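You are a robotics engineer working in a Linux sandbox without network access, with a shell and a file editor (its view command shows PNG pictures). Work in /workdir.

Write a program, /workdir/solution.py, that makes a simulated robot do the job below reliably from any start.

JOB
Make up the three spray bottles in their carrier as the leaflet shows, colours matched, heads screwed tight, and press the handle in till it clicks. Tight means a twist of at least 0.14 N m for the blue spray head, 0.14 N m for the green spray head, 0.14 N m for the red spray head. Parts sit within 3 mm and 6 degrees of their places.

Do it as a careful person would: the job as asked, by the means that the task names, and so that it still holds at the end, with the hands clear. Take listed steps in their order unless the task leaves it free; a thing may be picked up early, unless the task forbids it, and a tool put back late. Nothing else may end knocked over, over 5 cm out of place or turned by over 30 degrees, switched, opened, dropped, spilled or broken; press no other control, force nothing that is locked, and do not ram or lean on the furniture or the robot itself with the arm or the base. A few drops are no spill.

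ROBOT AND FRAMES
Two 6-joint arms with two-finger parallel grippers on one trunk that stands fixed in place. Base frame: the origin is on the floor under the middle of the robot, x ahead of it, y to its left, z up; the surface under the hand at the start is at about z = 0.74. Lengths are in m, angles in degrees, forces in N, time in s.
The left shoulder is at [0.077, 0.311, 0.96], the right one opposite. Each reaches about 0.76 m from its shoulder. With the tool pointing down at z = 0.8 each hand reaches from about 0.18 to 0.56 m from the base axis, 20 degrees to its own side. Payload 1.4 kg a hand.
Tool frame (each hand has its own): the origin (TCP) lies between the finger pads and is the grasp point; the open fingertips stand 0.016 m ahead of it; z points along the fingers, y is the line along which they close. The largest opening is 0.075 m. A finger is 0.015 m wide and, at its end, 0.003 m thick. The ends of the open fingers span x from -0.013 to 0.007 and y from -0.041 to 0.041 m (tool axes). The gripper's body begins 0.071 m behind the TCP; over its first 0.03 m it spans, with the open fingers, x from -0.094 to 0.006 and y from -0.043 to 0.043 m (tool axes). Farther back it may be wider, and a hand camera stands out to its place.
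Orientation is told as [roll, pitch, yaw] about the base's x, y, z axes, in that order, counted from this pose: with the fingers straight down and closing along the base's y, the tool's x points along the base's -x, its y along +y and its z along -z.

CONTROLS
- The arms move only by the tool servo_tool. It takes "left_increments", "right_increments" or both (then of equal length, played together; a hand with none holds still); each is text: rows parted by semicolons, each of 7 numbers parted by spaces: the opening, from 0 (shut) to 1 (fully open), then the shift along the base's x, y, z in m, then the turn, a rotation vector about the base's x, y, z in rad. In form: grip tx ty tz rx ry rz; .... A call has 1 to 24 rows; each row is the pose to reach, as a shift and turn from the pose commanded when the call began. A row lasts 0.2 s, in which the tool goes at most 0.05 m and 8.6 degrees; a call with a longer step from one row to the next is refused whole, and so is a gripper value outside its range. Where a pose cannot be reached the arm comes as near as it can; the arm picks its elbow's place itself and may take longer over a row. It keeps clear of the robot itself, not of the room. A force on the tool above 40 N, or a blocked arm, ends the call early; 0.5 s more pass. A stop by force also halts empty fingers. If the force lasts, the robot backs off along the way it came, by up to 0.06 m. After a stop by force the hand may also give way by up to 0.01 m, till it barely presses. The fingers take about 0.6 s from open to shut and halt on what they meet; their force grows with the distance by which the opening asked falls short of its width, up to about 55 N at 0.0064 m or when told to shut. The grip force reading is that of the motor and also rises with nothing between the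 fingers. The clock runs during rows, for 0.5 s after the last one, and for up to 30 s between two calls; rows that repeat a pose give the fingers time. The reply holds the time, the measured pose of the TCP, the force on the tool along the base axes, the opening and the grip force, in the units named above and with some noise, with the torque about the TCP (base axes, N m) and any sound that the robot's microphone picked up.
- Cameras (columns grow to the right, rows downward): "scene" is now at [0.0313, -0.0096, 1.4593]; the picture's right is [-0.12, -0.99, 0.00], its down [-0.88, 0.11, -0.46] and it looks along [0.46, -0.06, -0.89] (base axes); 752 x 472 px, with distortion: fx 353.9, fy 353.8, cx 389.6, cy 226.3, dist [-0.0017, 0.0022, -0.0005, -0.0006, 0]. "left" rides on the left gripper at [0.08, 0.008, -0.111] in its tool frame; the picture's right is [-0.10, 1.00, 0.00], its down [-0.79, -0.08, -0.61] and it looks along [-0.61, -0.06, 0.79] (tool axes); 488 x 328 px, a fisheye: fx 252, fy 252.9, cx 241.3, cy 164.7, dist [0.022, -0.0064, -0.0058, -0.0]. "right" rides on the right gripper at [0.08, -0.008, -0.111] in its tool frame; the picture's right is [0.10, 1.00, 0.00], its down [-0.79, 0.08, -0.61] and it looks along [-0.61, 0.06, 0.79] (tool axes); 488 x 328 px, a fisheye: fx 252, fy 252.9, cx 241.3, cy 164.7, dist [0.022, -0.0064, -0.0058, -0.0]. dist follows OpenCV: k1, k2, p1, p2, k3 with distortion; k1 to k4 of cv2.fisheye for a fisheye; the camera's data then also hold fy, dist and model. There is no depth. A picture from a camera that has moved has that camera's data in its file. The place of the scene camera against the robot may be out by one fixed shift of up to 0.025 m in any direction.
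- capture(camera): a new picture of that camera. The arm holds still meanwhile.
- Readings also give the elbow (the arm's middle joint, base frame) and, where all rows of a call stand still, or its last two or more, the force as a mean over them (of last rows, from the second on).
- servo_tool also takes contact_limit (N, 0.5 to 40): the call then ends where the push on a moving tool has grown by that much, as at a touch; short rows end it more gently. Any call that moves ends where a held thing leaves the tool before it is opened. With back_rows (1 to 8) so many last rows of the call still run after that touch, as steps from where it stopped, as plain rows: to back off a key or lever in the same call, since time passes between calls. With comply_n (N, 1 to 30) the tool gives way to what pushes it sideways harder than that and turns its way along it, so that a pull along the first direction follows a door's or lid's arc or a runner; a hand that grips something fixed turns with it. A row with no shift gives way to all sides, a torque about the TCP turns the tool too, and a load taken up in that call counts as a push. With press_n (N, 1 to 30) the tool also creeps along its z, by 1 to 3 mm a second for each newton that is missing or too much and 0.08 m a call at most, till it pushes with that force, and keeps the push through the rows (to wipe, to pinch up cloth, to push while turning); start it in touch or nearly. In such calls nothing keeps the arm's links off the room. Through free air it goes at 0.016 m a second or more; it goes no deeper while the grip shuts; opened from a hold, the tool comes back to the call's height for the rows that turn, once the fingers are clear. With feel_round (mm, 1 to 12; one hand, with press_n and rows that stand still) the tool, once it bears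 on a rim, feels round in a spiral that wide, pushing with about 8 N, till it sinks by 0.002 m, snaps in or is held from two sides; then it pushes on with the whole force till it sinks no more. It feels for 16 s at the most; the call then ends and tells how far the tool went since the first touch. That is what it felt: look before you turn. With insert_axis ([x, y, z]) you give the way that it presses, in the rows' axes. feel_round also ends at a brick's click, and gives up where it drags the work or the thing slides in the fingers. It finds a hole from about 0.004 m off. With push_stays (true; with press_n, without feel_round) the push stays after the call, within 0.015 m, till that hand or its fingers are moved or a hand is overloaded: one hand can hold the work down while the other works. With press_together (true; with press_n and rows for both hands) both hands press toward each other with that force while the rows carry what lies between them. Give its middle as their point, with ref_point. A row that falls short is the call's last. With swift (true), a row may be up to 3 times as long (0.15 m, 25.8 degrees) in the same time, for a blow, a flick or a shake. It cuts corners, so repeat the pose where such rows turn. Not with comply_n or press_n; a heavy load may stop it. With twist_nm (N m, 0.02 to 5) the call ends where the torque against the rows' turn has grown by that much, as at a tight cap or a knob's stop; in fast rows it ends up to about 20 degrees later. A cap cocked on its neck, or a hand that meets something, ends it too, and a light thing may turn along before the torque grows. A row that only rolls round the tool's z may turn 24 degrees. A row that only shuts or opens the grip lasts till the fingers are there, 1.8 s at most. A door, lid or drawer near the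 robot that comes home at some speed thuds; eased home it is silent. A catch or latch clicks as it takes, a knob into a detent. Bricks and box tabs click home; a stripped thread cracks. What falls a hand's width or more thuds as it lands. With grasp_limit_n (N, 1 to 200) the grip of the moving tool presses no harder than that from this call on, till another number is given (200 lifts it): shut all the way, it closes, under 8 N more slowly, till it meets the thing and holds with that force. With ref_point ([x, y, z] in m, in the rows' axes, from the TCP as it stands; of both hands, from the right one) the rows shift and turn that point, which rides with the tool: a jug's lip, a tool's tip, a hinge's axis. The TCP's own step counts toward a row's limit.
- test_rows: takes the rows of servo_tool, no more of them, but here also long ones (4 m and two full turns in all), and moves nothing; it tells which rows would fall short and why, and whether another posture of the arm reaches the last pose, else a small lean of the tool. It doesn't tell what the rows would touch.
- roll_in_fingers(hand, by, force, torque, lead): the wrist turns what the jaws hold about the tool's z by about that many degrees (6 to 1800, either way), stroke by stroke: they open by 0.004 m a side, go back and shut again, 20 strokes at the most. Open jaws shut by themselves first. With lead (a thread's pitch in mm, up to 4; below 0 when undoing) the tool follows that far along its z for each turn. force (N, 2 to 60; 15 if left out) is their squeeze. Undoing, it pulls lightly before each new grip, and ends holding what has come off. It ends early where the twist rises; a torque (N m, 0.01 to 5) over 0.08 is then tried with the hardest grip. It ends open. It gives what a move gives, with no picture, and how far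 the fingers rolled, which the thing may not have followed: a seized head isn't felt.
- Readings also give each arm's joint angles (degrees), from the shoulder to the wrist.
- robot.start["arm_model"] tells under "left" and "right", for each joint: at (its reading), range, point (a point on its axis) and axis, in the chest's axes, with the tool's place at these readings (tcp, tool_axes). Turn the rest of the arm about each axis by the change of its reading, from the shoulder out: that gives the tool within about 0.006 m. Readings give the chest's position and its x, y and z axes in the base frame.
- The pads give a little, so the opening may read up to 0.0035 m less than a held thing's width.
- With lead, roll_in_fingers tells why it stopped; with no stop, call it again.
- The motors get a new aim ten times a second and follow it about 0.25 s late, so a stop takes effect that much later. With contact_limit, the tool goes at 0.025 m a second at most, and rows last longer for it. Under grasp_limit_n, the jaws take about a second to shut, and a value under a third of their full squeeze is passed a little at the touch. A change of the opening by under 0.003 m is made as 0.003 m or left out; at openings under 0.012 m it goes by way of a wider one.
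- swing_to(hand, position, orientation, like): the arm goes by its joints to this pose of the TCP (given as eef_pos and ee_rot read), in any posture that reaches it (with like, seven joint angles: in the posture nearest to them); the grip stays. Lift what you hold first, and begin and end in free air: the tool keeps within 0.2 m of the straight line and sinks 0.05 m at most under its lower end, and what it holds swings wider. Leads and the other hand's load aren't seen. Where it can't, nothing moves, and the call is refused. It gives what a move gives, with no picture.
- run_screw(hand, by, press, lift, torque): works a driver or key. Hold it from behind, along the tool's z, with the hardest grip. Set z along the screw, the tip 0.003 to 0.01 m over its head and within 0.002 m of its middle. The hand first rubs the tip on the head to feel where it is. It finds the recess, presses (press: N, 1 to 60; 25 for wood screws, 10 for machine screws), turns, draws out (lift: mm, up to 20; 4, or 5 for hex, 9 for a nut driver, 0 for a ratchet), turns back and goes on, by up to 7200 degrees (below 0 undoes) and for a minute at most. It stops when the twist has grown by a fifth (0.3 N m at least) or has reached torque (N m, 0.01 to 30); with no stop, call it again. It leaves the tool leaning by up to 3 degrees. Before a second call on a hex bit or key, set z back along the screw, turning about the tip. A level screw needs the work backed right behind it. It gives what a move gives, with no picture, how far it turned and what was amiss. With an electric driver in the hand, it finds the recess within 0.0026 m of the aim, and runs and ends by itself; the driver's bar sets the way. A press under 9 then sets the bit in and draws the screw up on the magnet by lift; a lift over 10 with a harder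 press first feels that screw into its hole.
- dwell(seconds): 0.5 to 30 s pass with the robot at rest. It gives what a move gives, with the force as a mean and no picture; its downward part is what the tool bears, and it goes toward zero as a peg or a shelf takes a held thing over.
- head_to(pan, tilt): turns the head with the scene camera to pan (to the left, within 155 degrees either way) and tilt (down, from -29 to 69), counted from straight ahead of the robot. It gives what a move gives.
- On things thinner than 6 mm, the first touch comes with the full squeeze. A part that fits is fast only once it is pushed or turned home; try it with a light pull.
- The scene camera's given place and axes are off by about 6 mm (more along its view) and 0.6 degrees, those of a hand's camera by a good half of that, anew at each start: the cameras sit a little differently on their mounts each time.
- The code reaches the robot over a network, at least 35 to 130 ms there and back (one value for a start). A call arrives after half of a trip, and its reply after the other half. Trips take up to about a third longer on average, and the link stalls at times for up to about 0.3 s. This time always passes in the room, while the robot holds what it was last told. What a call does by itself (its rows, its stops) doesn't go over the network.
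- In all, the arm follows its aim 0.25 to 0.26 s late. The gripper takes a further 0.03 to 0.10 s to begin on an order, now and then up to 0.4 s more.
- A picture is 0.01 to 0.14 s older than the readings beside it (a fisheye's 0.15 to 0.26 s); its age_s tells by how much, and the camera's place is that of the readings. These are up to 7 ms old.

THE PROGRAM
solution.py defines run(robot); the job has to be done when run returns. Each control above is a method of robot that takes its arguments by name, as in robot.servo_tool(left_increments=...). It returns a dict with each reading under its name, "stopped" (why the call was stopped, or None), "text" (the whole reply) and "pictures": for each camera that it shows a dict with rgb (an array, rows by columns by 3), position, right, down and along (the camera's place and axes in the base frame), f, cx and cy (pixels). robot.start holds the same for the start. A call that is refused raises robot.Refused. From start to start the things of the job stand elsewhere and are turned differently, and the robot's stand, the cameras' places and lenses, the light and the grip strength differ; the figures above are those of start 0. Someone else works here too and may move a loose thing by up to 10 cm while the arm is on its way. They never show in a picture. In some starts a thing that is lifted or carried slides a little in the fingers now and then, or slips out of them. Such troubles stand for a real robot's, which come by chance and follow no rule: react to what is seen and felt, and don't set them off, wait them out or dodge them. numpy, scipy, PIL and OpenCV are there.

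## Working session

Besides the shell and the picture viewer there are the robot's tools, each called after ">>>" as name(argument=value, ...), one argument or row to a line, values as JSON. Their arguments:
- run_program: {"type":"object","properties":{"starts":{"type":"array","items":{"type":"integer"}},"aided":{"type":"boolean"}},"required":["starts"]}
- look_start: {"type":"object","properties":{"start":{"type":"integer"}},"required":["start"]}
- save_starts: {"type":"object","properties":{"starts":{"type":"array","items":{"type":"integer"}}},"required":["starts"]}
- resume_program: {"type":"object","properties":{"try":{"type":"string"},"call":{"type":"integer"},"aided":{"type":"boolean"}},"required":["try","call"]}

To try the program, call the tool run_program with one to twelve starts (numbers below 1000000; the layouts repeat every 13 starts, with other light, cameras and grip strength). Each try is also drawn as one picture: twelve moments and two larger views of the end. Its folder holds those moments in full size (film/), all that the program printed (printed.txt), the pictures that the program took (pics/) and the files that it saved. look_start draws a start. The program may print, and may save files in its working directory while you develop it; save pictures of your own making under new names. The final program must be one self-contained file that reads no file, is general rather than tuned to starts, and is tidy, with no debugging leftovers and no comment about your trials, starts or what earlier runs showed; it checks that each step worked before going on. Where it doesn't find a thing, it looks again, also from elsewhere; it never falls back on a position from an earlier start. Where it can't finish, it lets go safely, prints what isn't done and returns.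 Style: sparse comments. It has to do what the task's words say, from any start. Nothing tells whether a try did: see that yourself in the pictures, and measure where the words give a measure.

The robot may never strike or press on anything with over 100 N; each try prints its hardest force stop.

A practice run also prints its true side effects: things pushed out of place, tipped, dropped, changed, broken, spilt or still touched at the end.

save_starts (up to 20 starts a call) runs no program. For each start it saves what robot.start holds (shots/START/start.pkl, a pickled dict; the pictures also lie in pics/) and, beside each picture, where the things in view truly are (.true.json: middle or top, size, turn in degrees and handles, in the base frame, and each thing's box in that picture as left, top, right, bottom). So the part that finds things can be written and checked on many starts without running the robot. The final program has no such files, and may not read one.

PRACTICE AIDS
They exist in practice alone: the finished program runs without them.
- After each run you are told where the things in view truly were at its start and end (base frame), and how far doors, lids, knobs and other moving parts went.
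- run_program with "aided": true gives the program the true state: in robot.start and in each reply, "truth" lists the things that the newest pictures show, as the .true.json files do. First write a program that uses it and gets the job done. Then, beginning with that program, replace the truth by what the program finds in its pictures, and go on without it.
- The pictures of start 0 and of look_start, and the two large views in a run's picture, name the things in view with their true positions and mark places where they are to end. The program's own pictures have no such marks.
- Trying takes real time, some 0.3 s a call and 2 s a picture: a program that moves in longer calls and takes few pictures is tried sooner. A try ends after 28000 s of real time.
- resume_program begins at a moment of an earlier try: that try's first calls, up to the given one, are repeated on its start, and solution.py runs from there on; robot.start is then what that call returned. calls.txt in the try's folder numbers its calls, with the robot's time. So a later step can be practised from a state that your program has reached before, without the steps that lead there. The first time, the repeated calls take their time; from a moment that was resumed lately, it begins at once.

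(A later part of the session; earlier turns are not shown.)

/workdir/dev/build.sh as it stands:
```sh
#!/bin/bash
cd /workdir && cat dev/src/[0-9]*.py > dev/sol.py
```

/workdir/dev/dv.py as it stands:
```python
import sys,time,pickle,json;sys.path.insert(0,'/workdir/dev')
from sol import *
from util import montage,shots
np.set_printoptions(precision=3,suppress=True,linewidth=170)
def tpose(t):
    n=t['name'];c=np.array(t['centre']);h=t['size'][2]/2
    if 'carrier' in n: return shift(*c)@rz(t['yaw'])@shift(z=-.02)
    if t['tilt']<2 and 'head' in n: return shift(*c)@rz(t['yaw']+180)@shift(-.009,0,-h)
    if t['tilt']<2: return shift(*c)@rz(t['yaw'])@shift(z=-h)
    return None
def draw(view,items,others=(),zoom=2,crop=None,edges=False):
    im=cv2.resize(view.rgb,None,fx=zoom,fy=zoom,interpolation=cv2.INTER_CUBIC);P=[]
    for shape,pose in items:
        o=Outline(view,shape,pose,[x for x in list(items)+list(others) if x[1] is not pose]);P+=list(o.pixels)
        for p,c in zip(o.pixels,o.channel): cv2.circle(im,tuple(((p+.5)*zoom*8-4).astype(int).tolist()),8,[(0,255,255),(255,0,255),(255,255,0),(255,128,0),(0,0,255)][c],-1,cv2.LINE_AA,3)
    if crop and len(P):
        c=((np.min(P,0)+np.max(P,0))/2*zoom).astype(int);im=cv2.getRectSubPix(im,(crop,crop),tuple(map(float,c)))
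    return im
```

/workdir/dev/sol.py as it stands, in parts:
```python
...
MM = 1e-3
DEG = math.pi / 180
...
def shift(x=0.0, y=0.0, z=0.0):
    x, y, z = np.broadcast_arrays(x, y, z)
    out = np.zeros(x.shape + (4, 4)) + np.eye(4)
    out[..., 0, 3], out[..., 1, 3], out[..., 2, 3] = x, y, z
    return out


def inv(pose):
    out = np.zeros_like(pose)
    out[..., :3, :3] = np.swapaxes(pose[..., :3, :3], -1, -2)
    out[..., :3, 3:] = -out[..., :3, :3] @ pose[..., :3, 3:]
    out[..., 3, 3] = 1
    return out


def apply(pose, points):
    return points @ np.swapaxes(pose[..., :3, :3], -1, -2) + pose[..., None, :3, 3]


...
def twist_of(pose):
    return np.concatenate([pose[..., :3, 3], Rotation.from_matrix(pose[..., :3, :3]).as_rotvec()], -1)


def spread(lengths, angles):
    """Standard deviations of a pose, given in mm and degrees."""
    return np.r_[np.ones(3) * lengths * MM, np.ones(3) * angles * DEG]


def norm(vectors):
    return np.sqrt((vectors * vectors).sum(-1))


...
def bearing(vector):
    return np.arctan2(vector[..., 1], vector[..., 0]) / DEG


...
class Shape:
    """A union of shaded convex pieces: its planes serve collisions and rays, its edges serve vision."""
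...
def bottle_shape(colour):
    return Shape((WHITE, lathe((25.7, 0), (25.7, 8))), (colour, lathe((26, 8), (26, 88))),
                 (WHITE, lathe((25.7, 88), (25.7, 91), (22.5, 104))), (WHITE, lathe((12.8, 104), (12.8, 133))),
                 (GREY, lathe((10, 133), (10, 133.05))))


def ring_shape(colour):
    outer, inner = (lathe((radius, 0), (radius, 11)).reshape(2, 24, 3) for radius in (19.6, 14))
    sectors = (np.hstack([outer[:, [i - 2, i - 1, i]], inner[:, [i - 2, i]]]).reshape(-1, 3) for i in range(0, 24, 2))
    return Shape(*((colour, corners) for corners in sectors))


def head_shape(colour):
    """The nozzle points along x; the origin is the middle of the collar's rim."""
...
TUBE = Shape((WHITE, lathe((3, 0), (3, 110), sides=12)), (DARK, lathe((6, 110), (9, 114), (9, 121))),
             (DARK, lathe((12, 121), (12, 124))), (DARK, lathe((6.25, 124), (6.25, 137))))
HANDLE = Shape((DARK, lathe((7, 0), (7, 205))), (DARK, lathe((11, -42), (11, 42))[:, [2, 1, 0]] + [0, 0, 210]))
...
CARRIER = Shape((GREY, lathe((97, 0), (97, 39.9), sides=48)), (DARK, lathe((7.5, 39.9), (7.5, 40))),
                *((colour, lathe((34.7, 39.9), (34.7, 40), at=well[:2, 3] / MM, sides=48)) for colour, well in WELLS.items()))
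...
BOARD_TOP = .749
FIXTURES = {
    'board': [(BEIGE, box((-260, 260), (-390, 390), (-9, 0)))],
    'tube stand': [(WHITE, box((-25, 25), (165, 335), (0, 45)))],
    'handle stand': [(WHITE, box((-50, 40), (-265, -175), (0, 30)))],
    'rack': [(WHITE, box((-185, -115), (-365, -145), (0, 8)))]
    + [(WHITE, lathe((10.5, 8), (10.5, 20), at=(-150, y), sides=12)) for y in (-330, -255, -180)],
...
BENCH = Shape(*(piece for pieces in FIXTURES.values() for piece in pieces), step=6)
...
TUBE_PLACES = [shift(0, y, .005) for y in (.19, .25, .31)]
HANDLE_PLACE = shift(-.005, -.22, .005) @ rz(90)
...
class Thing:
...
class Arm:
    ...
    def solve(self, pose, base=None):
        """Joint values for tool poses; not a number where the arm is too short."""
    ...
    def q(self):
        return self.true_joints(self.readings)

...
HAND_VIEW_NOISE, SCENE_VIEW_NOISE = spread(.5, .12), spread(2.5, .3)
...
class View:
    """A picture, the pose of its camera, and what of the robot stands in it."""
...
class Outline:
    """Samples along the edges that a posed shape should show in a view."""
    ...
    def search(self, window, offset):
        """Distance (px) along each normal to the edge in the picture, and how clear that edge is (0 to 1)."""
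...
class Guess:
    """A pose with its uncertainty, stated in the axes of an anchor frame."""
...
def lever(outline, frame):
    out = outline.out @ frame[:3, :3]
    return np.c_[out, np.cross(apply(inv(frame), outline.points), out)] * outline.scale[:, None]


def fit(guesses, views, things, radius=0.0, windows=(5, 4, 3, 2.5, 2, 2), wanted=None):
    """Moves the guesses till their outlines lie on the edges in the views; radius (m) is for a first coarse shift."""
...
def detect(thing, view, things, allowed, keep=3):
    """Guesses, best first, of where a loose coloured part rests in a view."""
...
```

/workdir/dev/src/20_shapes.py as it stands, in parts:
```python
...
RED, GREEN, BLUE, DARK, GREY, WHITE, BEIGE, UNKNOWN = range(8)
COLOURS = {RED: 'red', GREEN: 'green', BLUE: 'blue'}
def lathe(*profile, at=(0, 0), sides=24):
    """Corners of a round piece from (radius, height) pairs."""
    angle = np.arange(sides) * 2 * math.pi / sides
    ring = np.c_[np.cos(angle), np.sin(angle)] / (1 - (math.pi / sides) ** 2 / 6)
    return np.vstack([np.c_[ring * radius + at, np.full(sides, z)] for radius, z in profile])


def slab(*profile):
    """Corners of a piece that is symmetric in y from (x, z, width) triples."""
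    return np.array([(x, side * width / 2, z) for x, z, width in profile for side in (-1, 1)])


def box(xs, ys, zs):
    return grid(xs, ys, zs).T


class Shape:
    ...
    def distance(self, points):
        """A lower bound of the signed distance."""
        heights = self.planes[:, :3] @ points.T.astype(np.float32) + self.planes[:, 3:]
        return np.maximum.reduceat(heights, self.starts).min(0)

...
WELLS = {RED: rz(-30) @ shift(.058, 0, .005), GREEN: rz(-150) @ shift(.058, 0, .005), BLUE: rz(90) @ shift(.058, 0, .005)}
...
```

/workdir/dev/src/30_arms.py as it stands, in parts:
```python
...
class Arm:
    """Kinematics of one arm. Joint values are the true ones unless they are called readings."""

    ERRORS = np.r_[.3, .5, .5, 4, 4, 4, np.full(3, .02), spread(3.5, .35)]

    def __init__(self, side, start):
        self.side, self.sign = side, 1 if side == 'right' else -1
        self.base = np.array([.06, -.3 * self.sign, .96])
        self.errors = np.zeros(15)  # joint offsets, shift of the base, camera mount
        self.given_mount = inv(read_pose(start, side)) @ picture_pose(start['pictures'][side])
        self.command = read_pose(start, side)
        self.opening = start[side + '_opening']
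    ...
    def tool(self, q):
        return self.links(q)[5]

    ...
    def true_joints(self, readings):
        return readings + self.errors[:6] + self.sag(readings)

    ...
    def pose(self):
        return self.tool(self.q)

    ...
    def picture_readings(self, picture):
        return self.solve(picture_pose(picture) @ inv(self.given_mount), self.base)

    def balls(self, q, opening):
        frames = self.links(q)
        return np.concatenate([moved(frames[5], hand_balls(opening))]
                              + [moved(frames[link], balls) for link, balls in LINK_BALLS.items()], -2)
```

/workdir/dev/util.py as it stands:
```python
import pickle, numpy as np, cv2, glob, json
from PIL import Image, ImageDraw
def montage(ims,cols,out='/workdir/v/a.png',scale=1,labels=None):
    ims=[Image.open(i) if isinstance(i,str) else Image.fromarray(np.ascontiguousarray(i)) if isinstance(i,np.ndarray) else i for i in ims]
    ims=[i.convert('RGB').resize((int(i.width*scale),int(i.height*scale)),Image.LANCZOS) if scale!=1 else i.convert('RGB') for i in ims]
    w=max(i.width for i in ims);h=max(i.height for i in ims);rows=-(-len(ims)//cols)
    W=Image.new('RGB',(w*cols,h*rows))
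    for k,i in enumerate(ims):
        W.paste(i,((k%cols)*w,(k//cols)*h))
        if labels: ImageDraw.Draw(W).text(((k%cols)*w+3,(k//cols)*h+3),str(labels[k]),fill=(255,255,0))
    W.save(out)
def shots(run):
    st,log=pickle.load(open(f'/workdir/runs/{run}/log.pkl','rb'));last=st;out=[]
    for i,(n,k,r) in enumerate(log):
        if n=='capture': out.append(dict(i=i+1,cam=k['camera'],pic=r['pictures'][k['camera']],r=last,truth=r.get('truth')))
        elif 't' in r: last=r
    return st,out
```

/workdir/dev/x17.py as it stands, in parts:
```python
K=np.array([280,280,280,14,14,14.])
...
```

View /workdir/v/a.png

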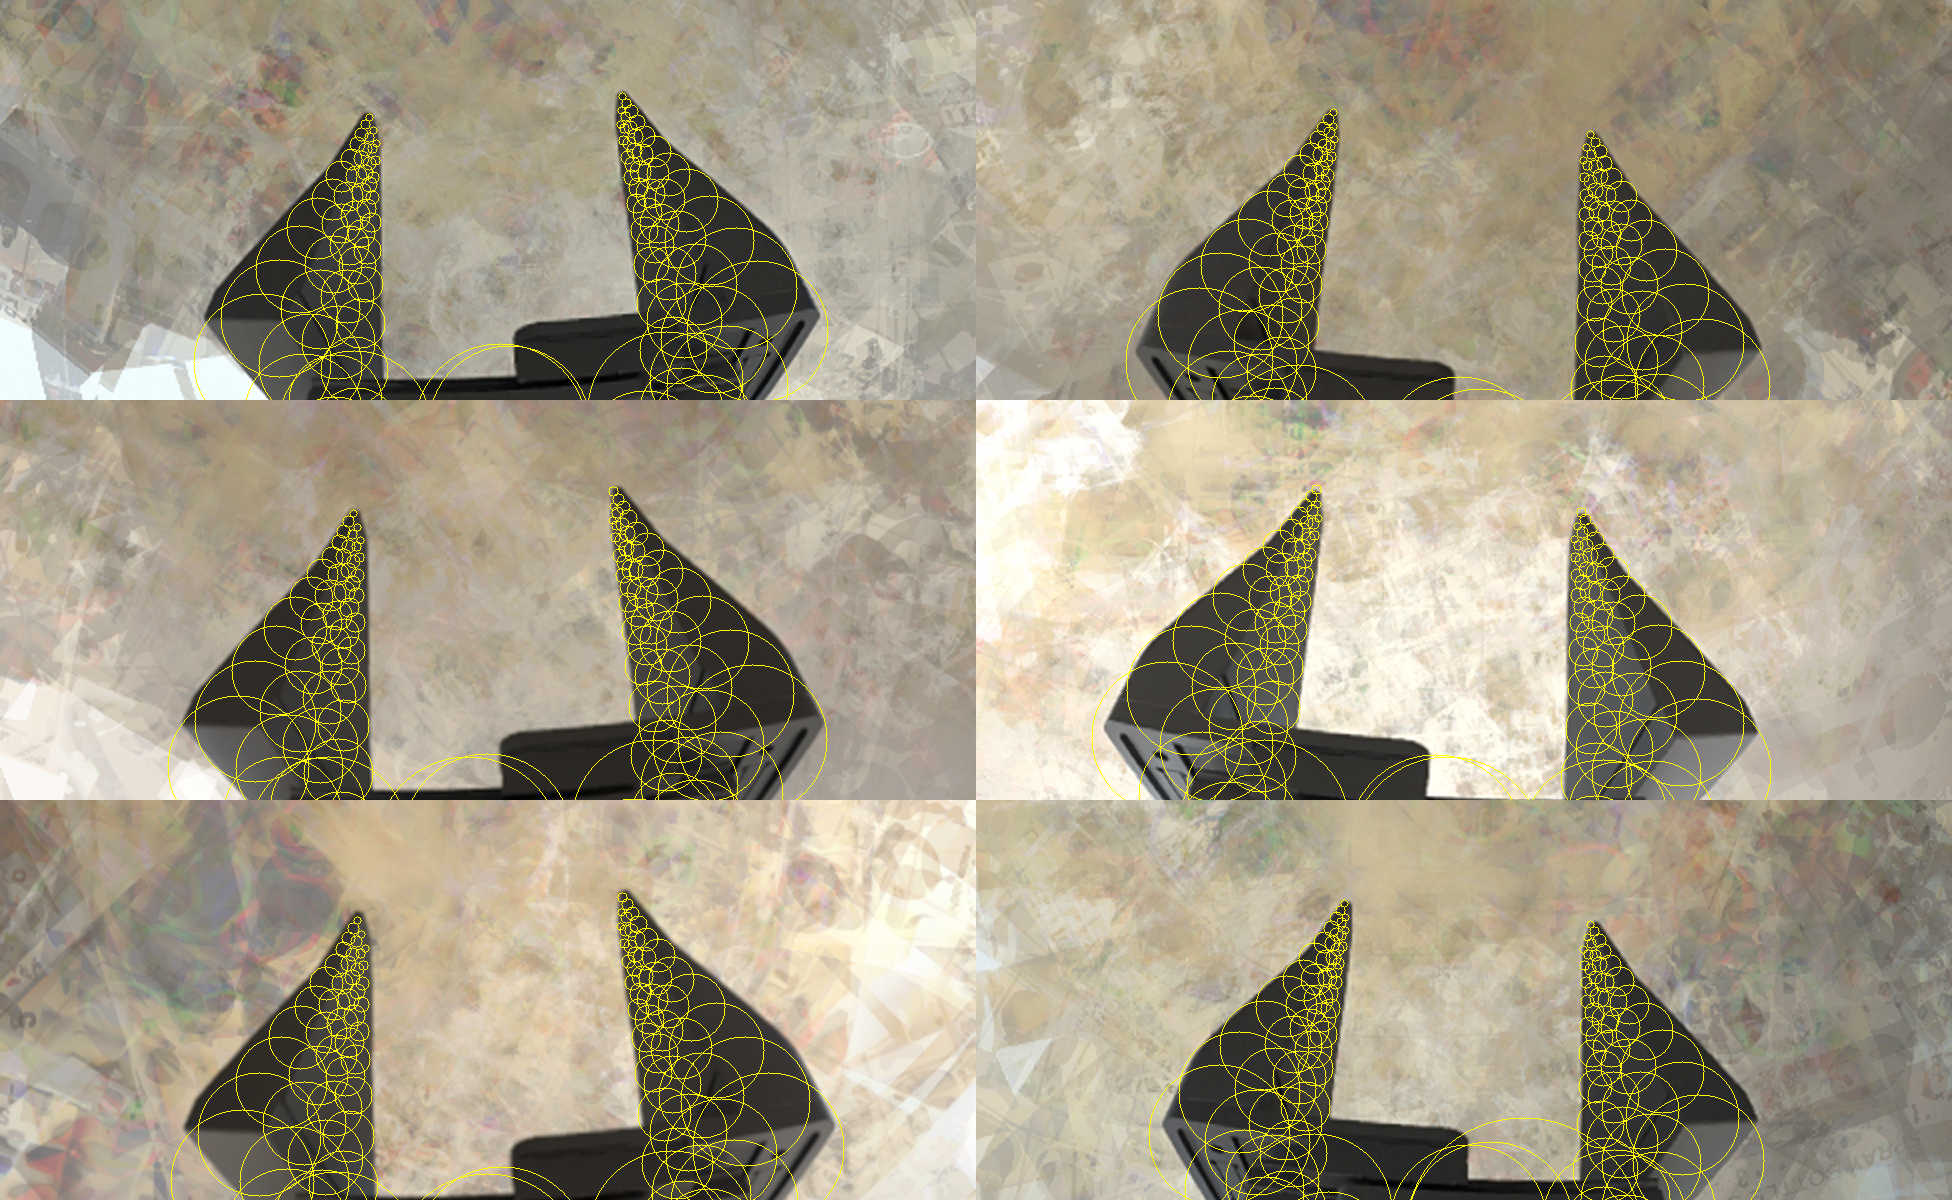

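```bash
cd /workdir && sed -i 's/np.full(3, .02), spread(3.5, .35)/np.full(3, .02), spread(5, .4)/' dev/src/30_arms.py && dev/build.sh && cat > dev/t4.py <<'EOF'
from dv import *
E,cp=pickle.load(open('dev/err_004_start2.pkl','rb'))
def views(run):
    st,S=shots(run);st=pickle.load(open('shots/2/start.pkl','rb'));arms={h:Arm(h,st) for h in E};V=[]
    for h in E: arms[h].errors=E[h]
    for s in S:
        if s['cam']=='scene': continue
        a=arms[s['cam']];q=a.true_joints(a.picture_readings(s['pic']));v=View(s['pic'],a.tool(q)@a.mount,HAND_VIEW_NOISE,a.balls(q,s['r'][s['cam']+'_opening']));v.i=s['i'];v.truth=s['truth'];V.append(v)
    return V
if __name__=='__main__':
    V=views('005_start2')+views('004_start2')[::3]
    T={t['name']:t for t in json.load(open('shots/2/pics/000_scene.true.json'))['things']}
    bench=Thing('bench','fixture',BENCH,pose=shift(.531,.029,BOARD_TOP));car=Thing('c','c',CARRIER,pose=cp)
    fx=[Thing(n,'fixture',Shape(*p),pose=bench.pose) for n,p in FIXTURES.items()]
    for f in fx[:4]:
        g=fit([Guess(f,f.pose,spread((10,10,3),(.3,.3,1)),shift(*f.centre))],V[::2],fx+[car],0,(12,9,6,4,3,2))[0];print(f.name,g.score,(apply(g.pose,f.shape.centre)-f.centre)*1e3,bearing(g.pose[:3,0]));f.pose=g.pose
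    things=fx+[car];ims=[]
    L=[(Thing('green spray head','head',head_shape(1),1),tpose(T['green spray head'])),(Thing('red spray bottle','bottle',bottle_shape(0),0),tpose(T['red spray bottle'])),
       (Thing('green neck ring','ring',ring_shape(1),1),tpose(T['green neck ring'])),(Thing('t','tube',TUBE),bench.pose@TUBE_PLACES[0]),(Thing('h','handle',HANDLE),bench.pose@HANDLE_PLACE)]
    b=Thing('blue spray head','head',head_shape(2),2);v=min(V,key=lambda v:norm(v.pose[:3,3]+v.pose[:3,2]*.17-T[b.name]['centre']));L.insert(1,(b,detect(b,v,things,lambda p:norm(p-T[b.name]['centre'])<.05)[0].pose))
    for t,p in L:
        t.pose=p;sc=[Outline(v,t.shape,p,[(x.shape,x.pose) for x in things]) for v in V];o=np.argsort([-x.share**2*(np.median(x.scale) if len(x.scale) else 0) for x in sc])[:12];W=[V[i] for i in o]
        g=fit([Guess(t,p,spread(5,3))],W,things,.006)[0];print(t.name,g.score,twist_of(inv(p)@g.pose)/spread(1,1),np.sqrt(np.diag(g.covariance))/spread(1,1));t.pose=g.pose
        for v in W[::2]:
            g1=fit([Guess(t,t.pose,spread(1,1))],[v],things)[0]
            ims.append(draw(v,[(t.shape,g1.pose)],[(x.shape,x.pose) for x in things],zoom=2.5 if t.kind in('head','ring') else 1.6,crop=330))
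    montage(ims,6)
EOF
OMP_NUM_THREADS=1 python dev/t4.py
```

```text
board 0.47693700942123296 [[0.783 1.13  1.711]] 0.38014542181404354
tube stand 0.5063529989023958 [[ 0.735  4.847 -0.371]] -0.37794090326169894
handle stand 0.6065843433440207 [[ 3.372 -0.605 -0.933]] 0.0523521961101979
rack 0.5524674895307744 [[ 2.573 -1.481 -1.455]] 0.4615444937585082
green spray head 0.6486370712304027 [-4.216 -0.714 -0.725 -0.588  1.954  1.218] [0.266 0.266 0.287 0.164 0.175 0.148]
blue spray head 0.628948552762196 [ 3.47   4.37   1.74   0.76  -2.059 -2.494] [0.365 0.325 0.532 0.233 0.233 0.216]
red spray bottle 0.5854244788656457 [ 2.57   4.543  0.212  0.571 -1.097  0.841] [0.314 0.282 0.346 0.069 0.095 1.447]
green neck ring 0.9188872904223104 [ 3.453  2.166  0.128 -1.082 -3.656  0.904] [0.321 0.319 0.474 0.526 0.526 1.047]
t 0.7407105592790021 [ 3.13   3.568 -1.104  0.379 -0.47  -0.108] [1.157 0.422 0.371 0.161 0.482 2.75 ]
h 0.9157133918590398 [-1.287 -5.607  0.546  0.141 -0.327  0.809] [0.709 0.306 0.256 0.053 0.142 0.312]
```

View /workdir/v/a.png

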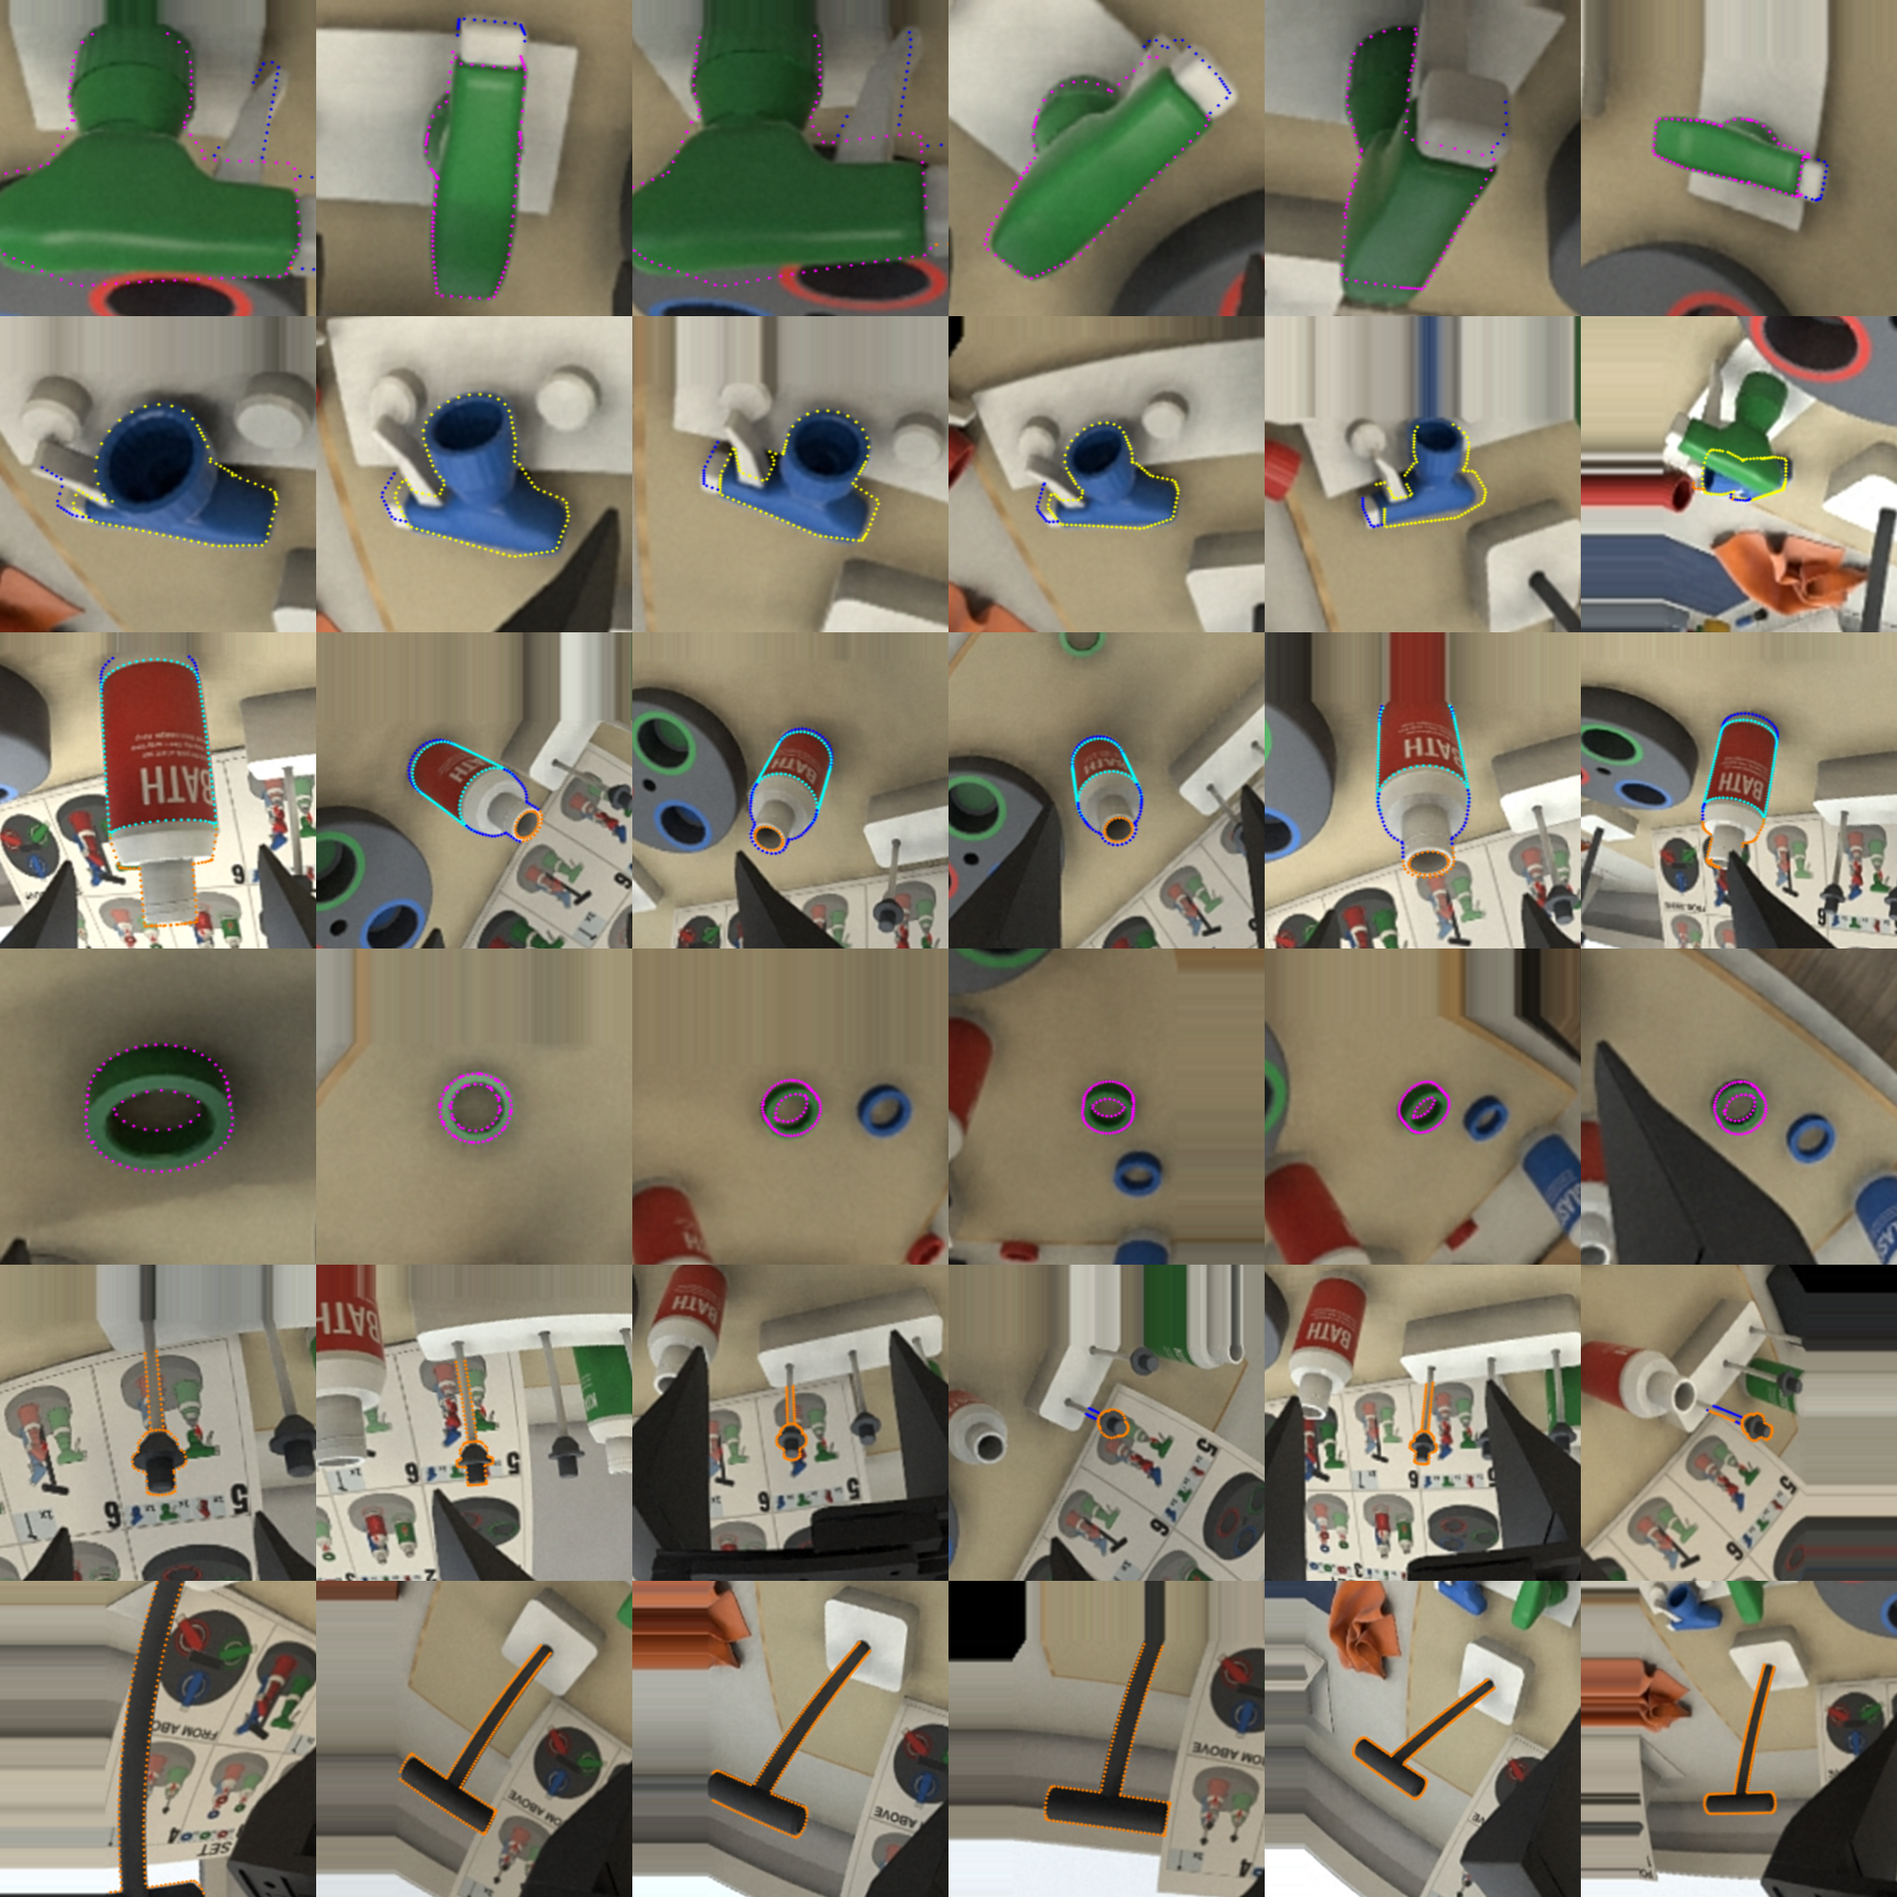

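```bash
cd /workdir && python - <<'EOF'
s=open('dev/src/20_shapes.py').read()
s=s.replace('''def box(xs''','''def loft(*sections):
    """Corners of a piece along x from (x, bottom, top, width, corner radius) sections."""
    angles = np.array([11, 45, 79]) * DEG
    return np.array([(x, side * (width / 2 - radius + radius * math.cos(a)), z + up * radius * (math.sin(a) - 1))
                     for x, bottom, top, width, radius in sections
                     for side, (z, up), a in product((-1, 1), ((bottom, -1), (top, 1)), angles)])


def box(xs''')
open('dev/src/20_shapes.py','w').write(s)
EOF
dev/build.sh; cat > dev/t5.py <<'EOF'
from t4 import *
def head(p,c):
    return Shape((c,lathe((p[0],0),(p[1],p[2]),(p[3],p[4]))),
      (c,np.vstack([lathe((p[3],p[4])),slab((p[5],p[6],p[7]),(p[8],p[9],p[10]),(p[11],47,p[12]))])),
      (c,loft((p[13],p[14],p[15],p[16],p[17]),(p[18],p[19],p[20],p[21],p[22]),(p[23],p[24],p[25],p[26],p[27]),(p[28],p[29],p[30],p[31],p[32]))),
      (WHITE,loft((p[28],p[33],p[34],p[35],3.5),(p[36],p[33],p[34],p[35],3.5))),
      (WHITE,slab((p[37],45,p[38]),(p[39],45,p[38]),(p[40],22,p[38]),(p[41],22,p[38]))),
      (WHITE,slab((p[40],22,p[38]),(p[41],22,p[38]),(p[42],p[43],p[38]),(p[44],p[43]+2,p[38]))))
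PH=np.array([17,17,16,13,28, -20,46,12,20,46,12,-5,24, -33,47,59,17,4, -20,44,65,23,6, 0,43,66,24,6, 42,45,63,19,4, 45,62,17,51, 23,11,35,29,37,38,1,42.])
def bottle(p,c): return Shape((WHITE,lathe((p[0],0),(p[1],p[2]))),(c,lathe((p[3],p[2]),(p[3],p[4]))),(WHITE,lathe((p[1],p[4]),(p[1],p[5]),(p[6],p[7]))),(WHITE,lathe((p[8],p[7]),(p[8],133))),(GREY,lathe((p[9],133),(p[9],133.05))))
PB=np.array([25.7,25.7,8,26,88,91,22.5,104,12.8,10])
def ring(p,c):
    outer,inner=(lathe((r,0),(r,p[2])).reshape(2,24,3) for r in p[:2]);return Shape(*((c,np.hstack([outer[:,[i-2,i-1,i]],inner[:,[i-2,i]]]).reshape(-1,3)) for i in range(0,24,2)))
def tube(p,c): return Shape((WHITE,lathe((p[0],0),(p[0],p[1]),sides=12)),(DARK,lathe((p[2],p[1]),(p[3],p[4]),(p[5],p[6]))),(DARK,lathe((p[7],p[6]),(p[7],p[8]))),(DARK,lathe((p[9],p[8]),(p[9],137))))
def handle(p,c): return Shape((DARK,lathe((p[0],0),(p[0],205))),(DARK,lathe((p[1]-p[3],-p[2]),(p[1],2-p[2]),(p[1],p[2]-2),(p[1]-p[3],p[2]))[:,[2,1,0]]+[0,0,210]))
def carrier(p,c): return Shape((GREY,lathe((p[0],0),(p[0],p[3]),(p[4],39.9),sides=48)),(DARK,lathe((p[1],39.9),(p[1],40))),*((k,lathe((p[2],39.9),(p[2],40),at=w[:2,3]/MM*p[5]/58,sides=48)) for k,w in WELLS.items()))
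V=views('005_start2')+views('004_start2')[::2];off=np.array([.001,.003,0])
T={t['name']:t for t in json.load(open('shots/2/pics/000_scene.true.json'))['things']}
B=shift(.533,.030,BOARD_TOP);car=Thing('c','c',CARRIER,pose=cp);things=[Thing(n,'fixture',Shape(*p),pose=B) for n,p in FIXTURES.items()]+[car]
groups={'head':(head,PH),'bottle':(bottle,PB),'ring':(ring,np.array([19.6,14,11.])),'tube':(tube,np.array([3,110,6,9,114,9.1,121,12,124,6.25])),'handle':(handle,np.array([7,11,42,1.])),'carrier':(carrier,np.array([97,7.5,34.7,38,96,58]))}
for c in COLOURS:
    for k,n in (('head',' spray head'),('bottle',' spray bottle'),('ring',' neck ring')):
        tt=T[COLOURS[c]+n];t=Thing(tt['name'],k,groups[k][0](groups[k][1],c),c);p=tpose(tt)
        if p is None and k=='head':
            v=min(V,key=lambda v:norm(v.pose[:3,3]+v.pose[:3,2]*.17-tt['centre']));t.pose=detect(t,v,things,lambda p:norm(p-tt['centre'])<.05)[0].pose
        elif p is None: continue
        else: t.pose=shift(*off)@p
        things.append(t)
things+=[Thing('t','tube',TUBE,pose=B@p) for p in TUBE_PLACES]+[Thing('h','handle',HANDLE,pose=B@HANDLE_PLACE)];car.kind='carrier'
ims=[]
for kind in sys.argv[1:]:
    mk,P0=groups[kind];P=P0.copy();L=[t for t in things if t.kind==kind];W={}
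    for t in L:
        oth=[(x.shape,x.pose) for x in things if x is not t];sc=[Outline(v,t.shape,t.pose,oth) for v in V];q=np.array([x.share**2*(np.median(x.scale) if len(x.scale) else 0) for x in sc]);W[t]=[V[i] for i in np.argsort(-q)[:20] if q[i]>550]
    for it,win in enumerate((5,4,4,3,3,2.5,2.5,2,2)):
        H=np.eye(len(P))/2.5**2*6;g=H@(P0-P);res=[];S0=mk(P,0);SD=[mk(P+d*.2,0) for d in np.eye(len(P))]
        for t in L:
            if not W[t]: continue
            t.shape=mk(P,t.colour);gs=fit([Guess(t,t.pose,spread(5,3))],W[t],things,.005*(it==0),(win,win))[0];t.pose=gs.pose
            oth=[(x.shape,x.pose) for x in things if x is not t];n=len(P)+6+7*len(W[t]);A=np.diag(np.r_[np.zeros(len(P)),spread(3,2)**-2,np.tile(np.r_[HAND_VIEW_NOISE,.15]**-2,len(W[t]))]);b=np.zeros(n)
            for j,v in enumerate(W[t]):
                cam=t.pose@inv(fit([Guess(t,t.pose,spread(.8,.3))],[v],things,0,(3,2))[0].pose)@v.pose
                o=Outline(v,t.shape,t.pose,oth,cam);d,cl=o.search(win,np.zeros(2));loc=apply(inv(t.pose),o.points+o.out*.0002)
                J=np.zeros((len(d),n));J[:,:len(P)]=np.array([S0.distance(loc)-s.distance(loc) for s in SD]).T/.2*o.scale[:,None];k=len(P);J[:,k:k+6]=lever(o,t.pose);J[:,k+6+7*j:k+13+7*j]=np.c_[-lever(o,cam),np.ones(len(d))]
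                w=cl*o.weight/(1+(d/win*2.5)**2)**2/.7**2;A+=J.T*w@J;b+=J.T*w@d;res+=list(abs(d[cl>.5]))
            k=len(P);K=A[:k,k:]@np.linalg.inv(A[k:,k:]);H+=A[:k,:k]-K@A[k:,:k];g+=b[:k]-K@b[k:]
        P+=np.clip(np.linalg.solve(H,g),-1.5,1.5)
    print(kind,[len(W[t]) for t in L],'med res %.2f'%np.median(res),'score %.2f'%gs.score,P.round(1).tolist())
    if kind=='head':
      for t in L[1:]:
        t.shape=mk(P,t.colour)
        for v in W[t][:10:2]: ims.append(draw(v,[(t.shape,fit([Guess(t,t.pose,spread(1,1))],[v],things)[0].pose)],[(x.shape,x.pose) for x in things if x is not t],zoom=2.2,crop=330))
      montage(ims,5)
EOF
OMP_NUM_THREADS=1 python dev/t5.py head bottle ring tube handle carrier
```

```text
head [1, 20, 6] med res 0.47 score 0.88 [16.9, 16.7, 16.2, 12.3, 29.2, -22.3, 44.5, 14.2, 19.4, 46.3, 12.1, -5.1, 23.3, -30.9, 49.9, 62.7, 18.0, 3.6, -19.9, 42.8, 64.6, 23.2, 5.5, -0.6, 41.6, 65.6, 22.6, 7.3, 39.4, 45.3, 64.7, 17.2, 4.8, 46.6, 63.6, 16.2, 50.3, 20.7, 11.4, 33.1, 28.1, 35.8, 38.3, 0.4, 42.6]
bottle [17, 0, 3] med res 0.47 score 0.58 [24.7, 26.4, 10.6, 26.6, 88.2, 92.1, 22.2, 104.5, 13.2, 9.4]
ring [10, 7] med res 0.44 score 0.83 [20.1, 14.7, 10.4]
tube [3, 4, 2] med res 0.26 score 0.84 [3.1, 112.1, 4.8, 8.7, 116.8, 9.4, 122.3, 12.0, 124.4, 6.2]
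handle [7] med res 0.51 score 0.89 [7.3, 10.8, 41.2, 1.7]
carrier [20] med res 0.61 score 0.91 [98.2, 7.1, 35.0, 37.5, 95.0, 59.1]
```

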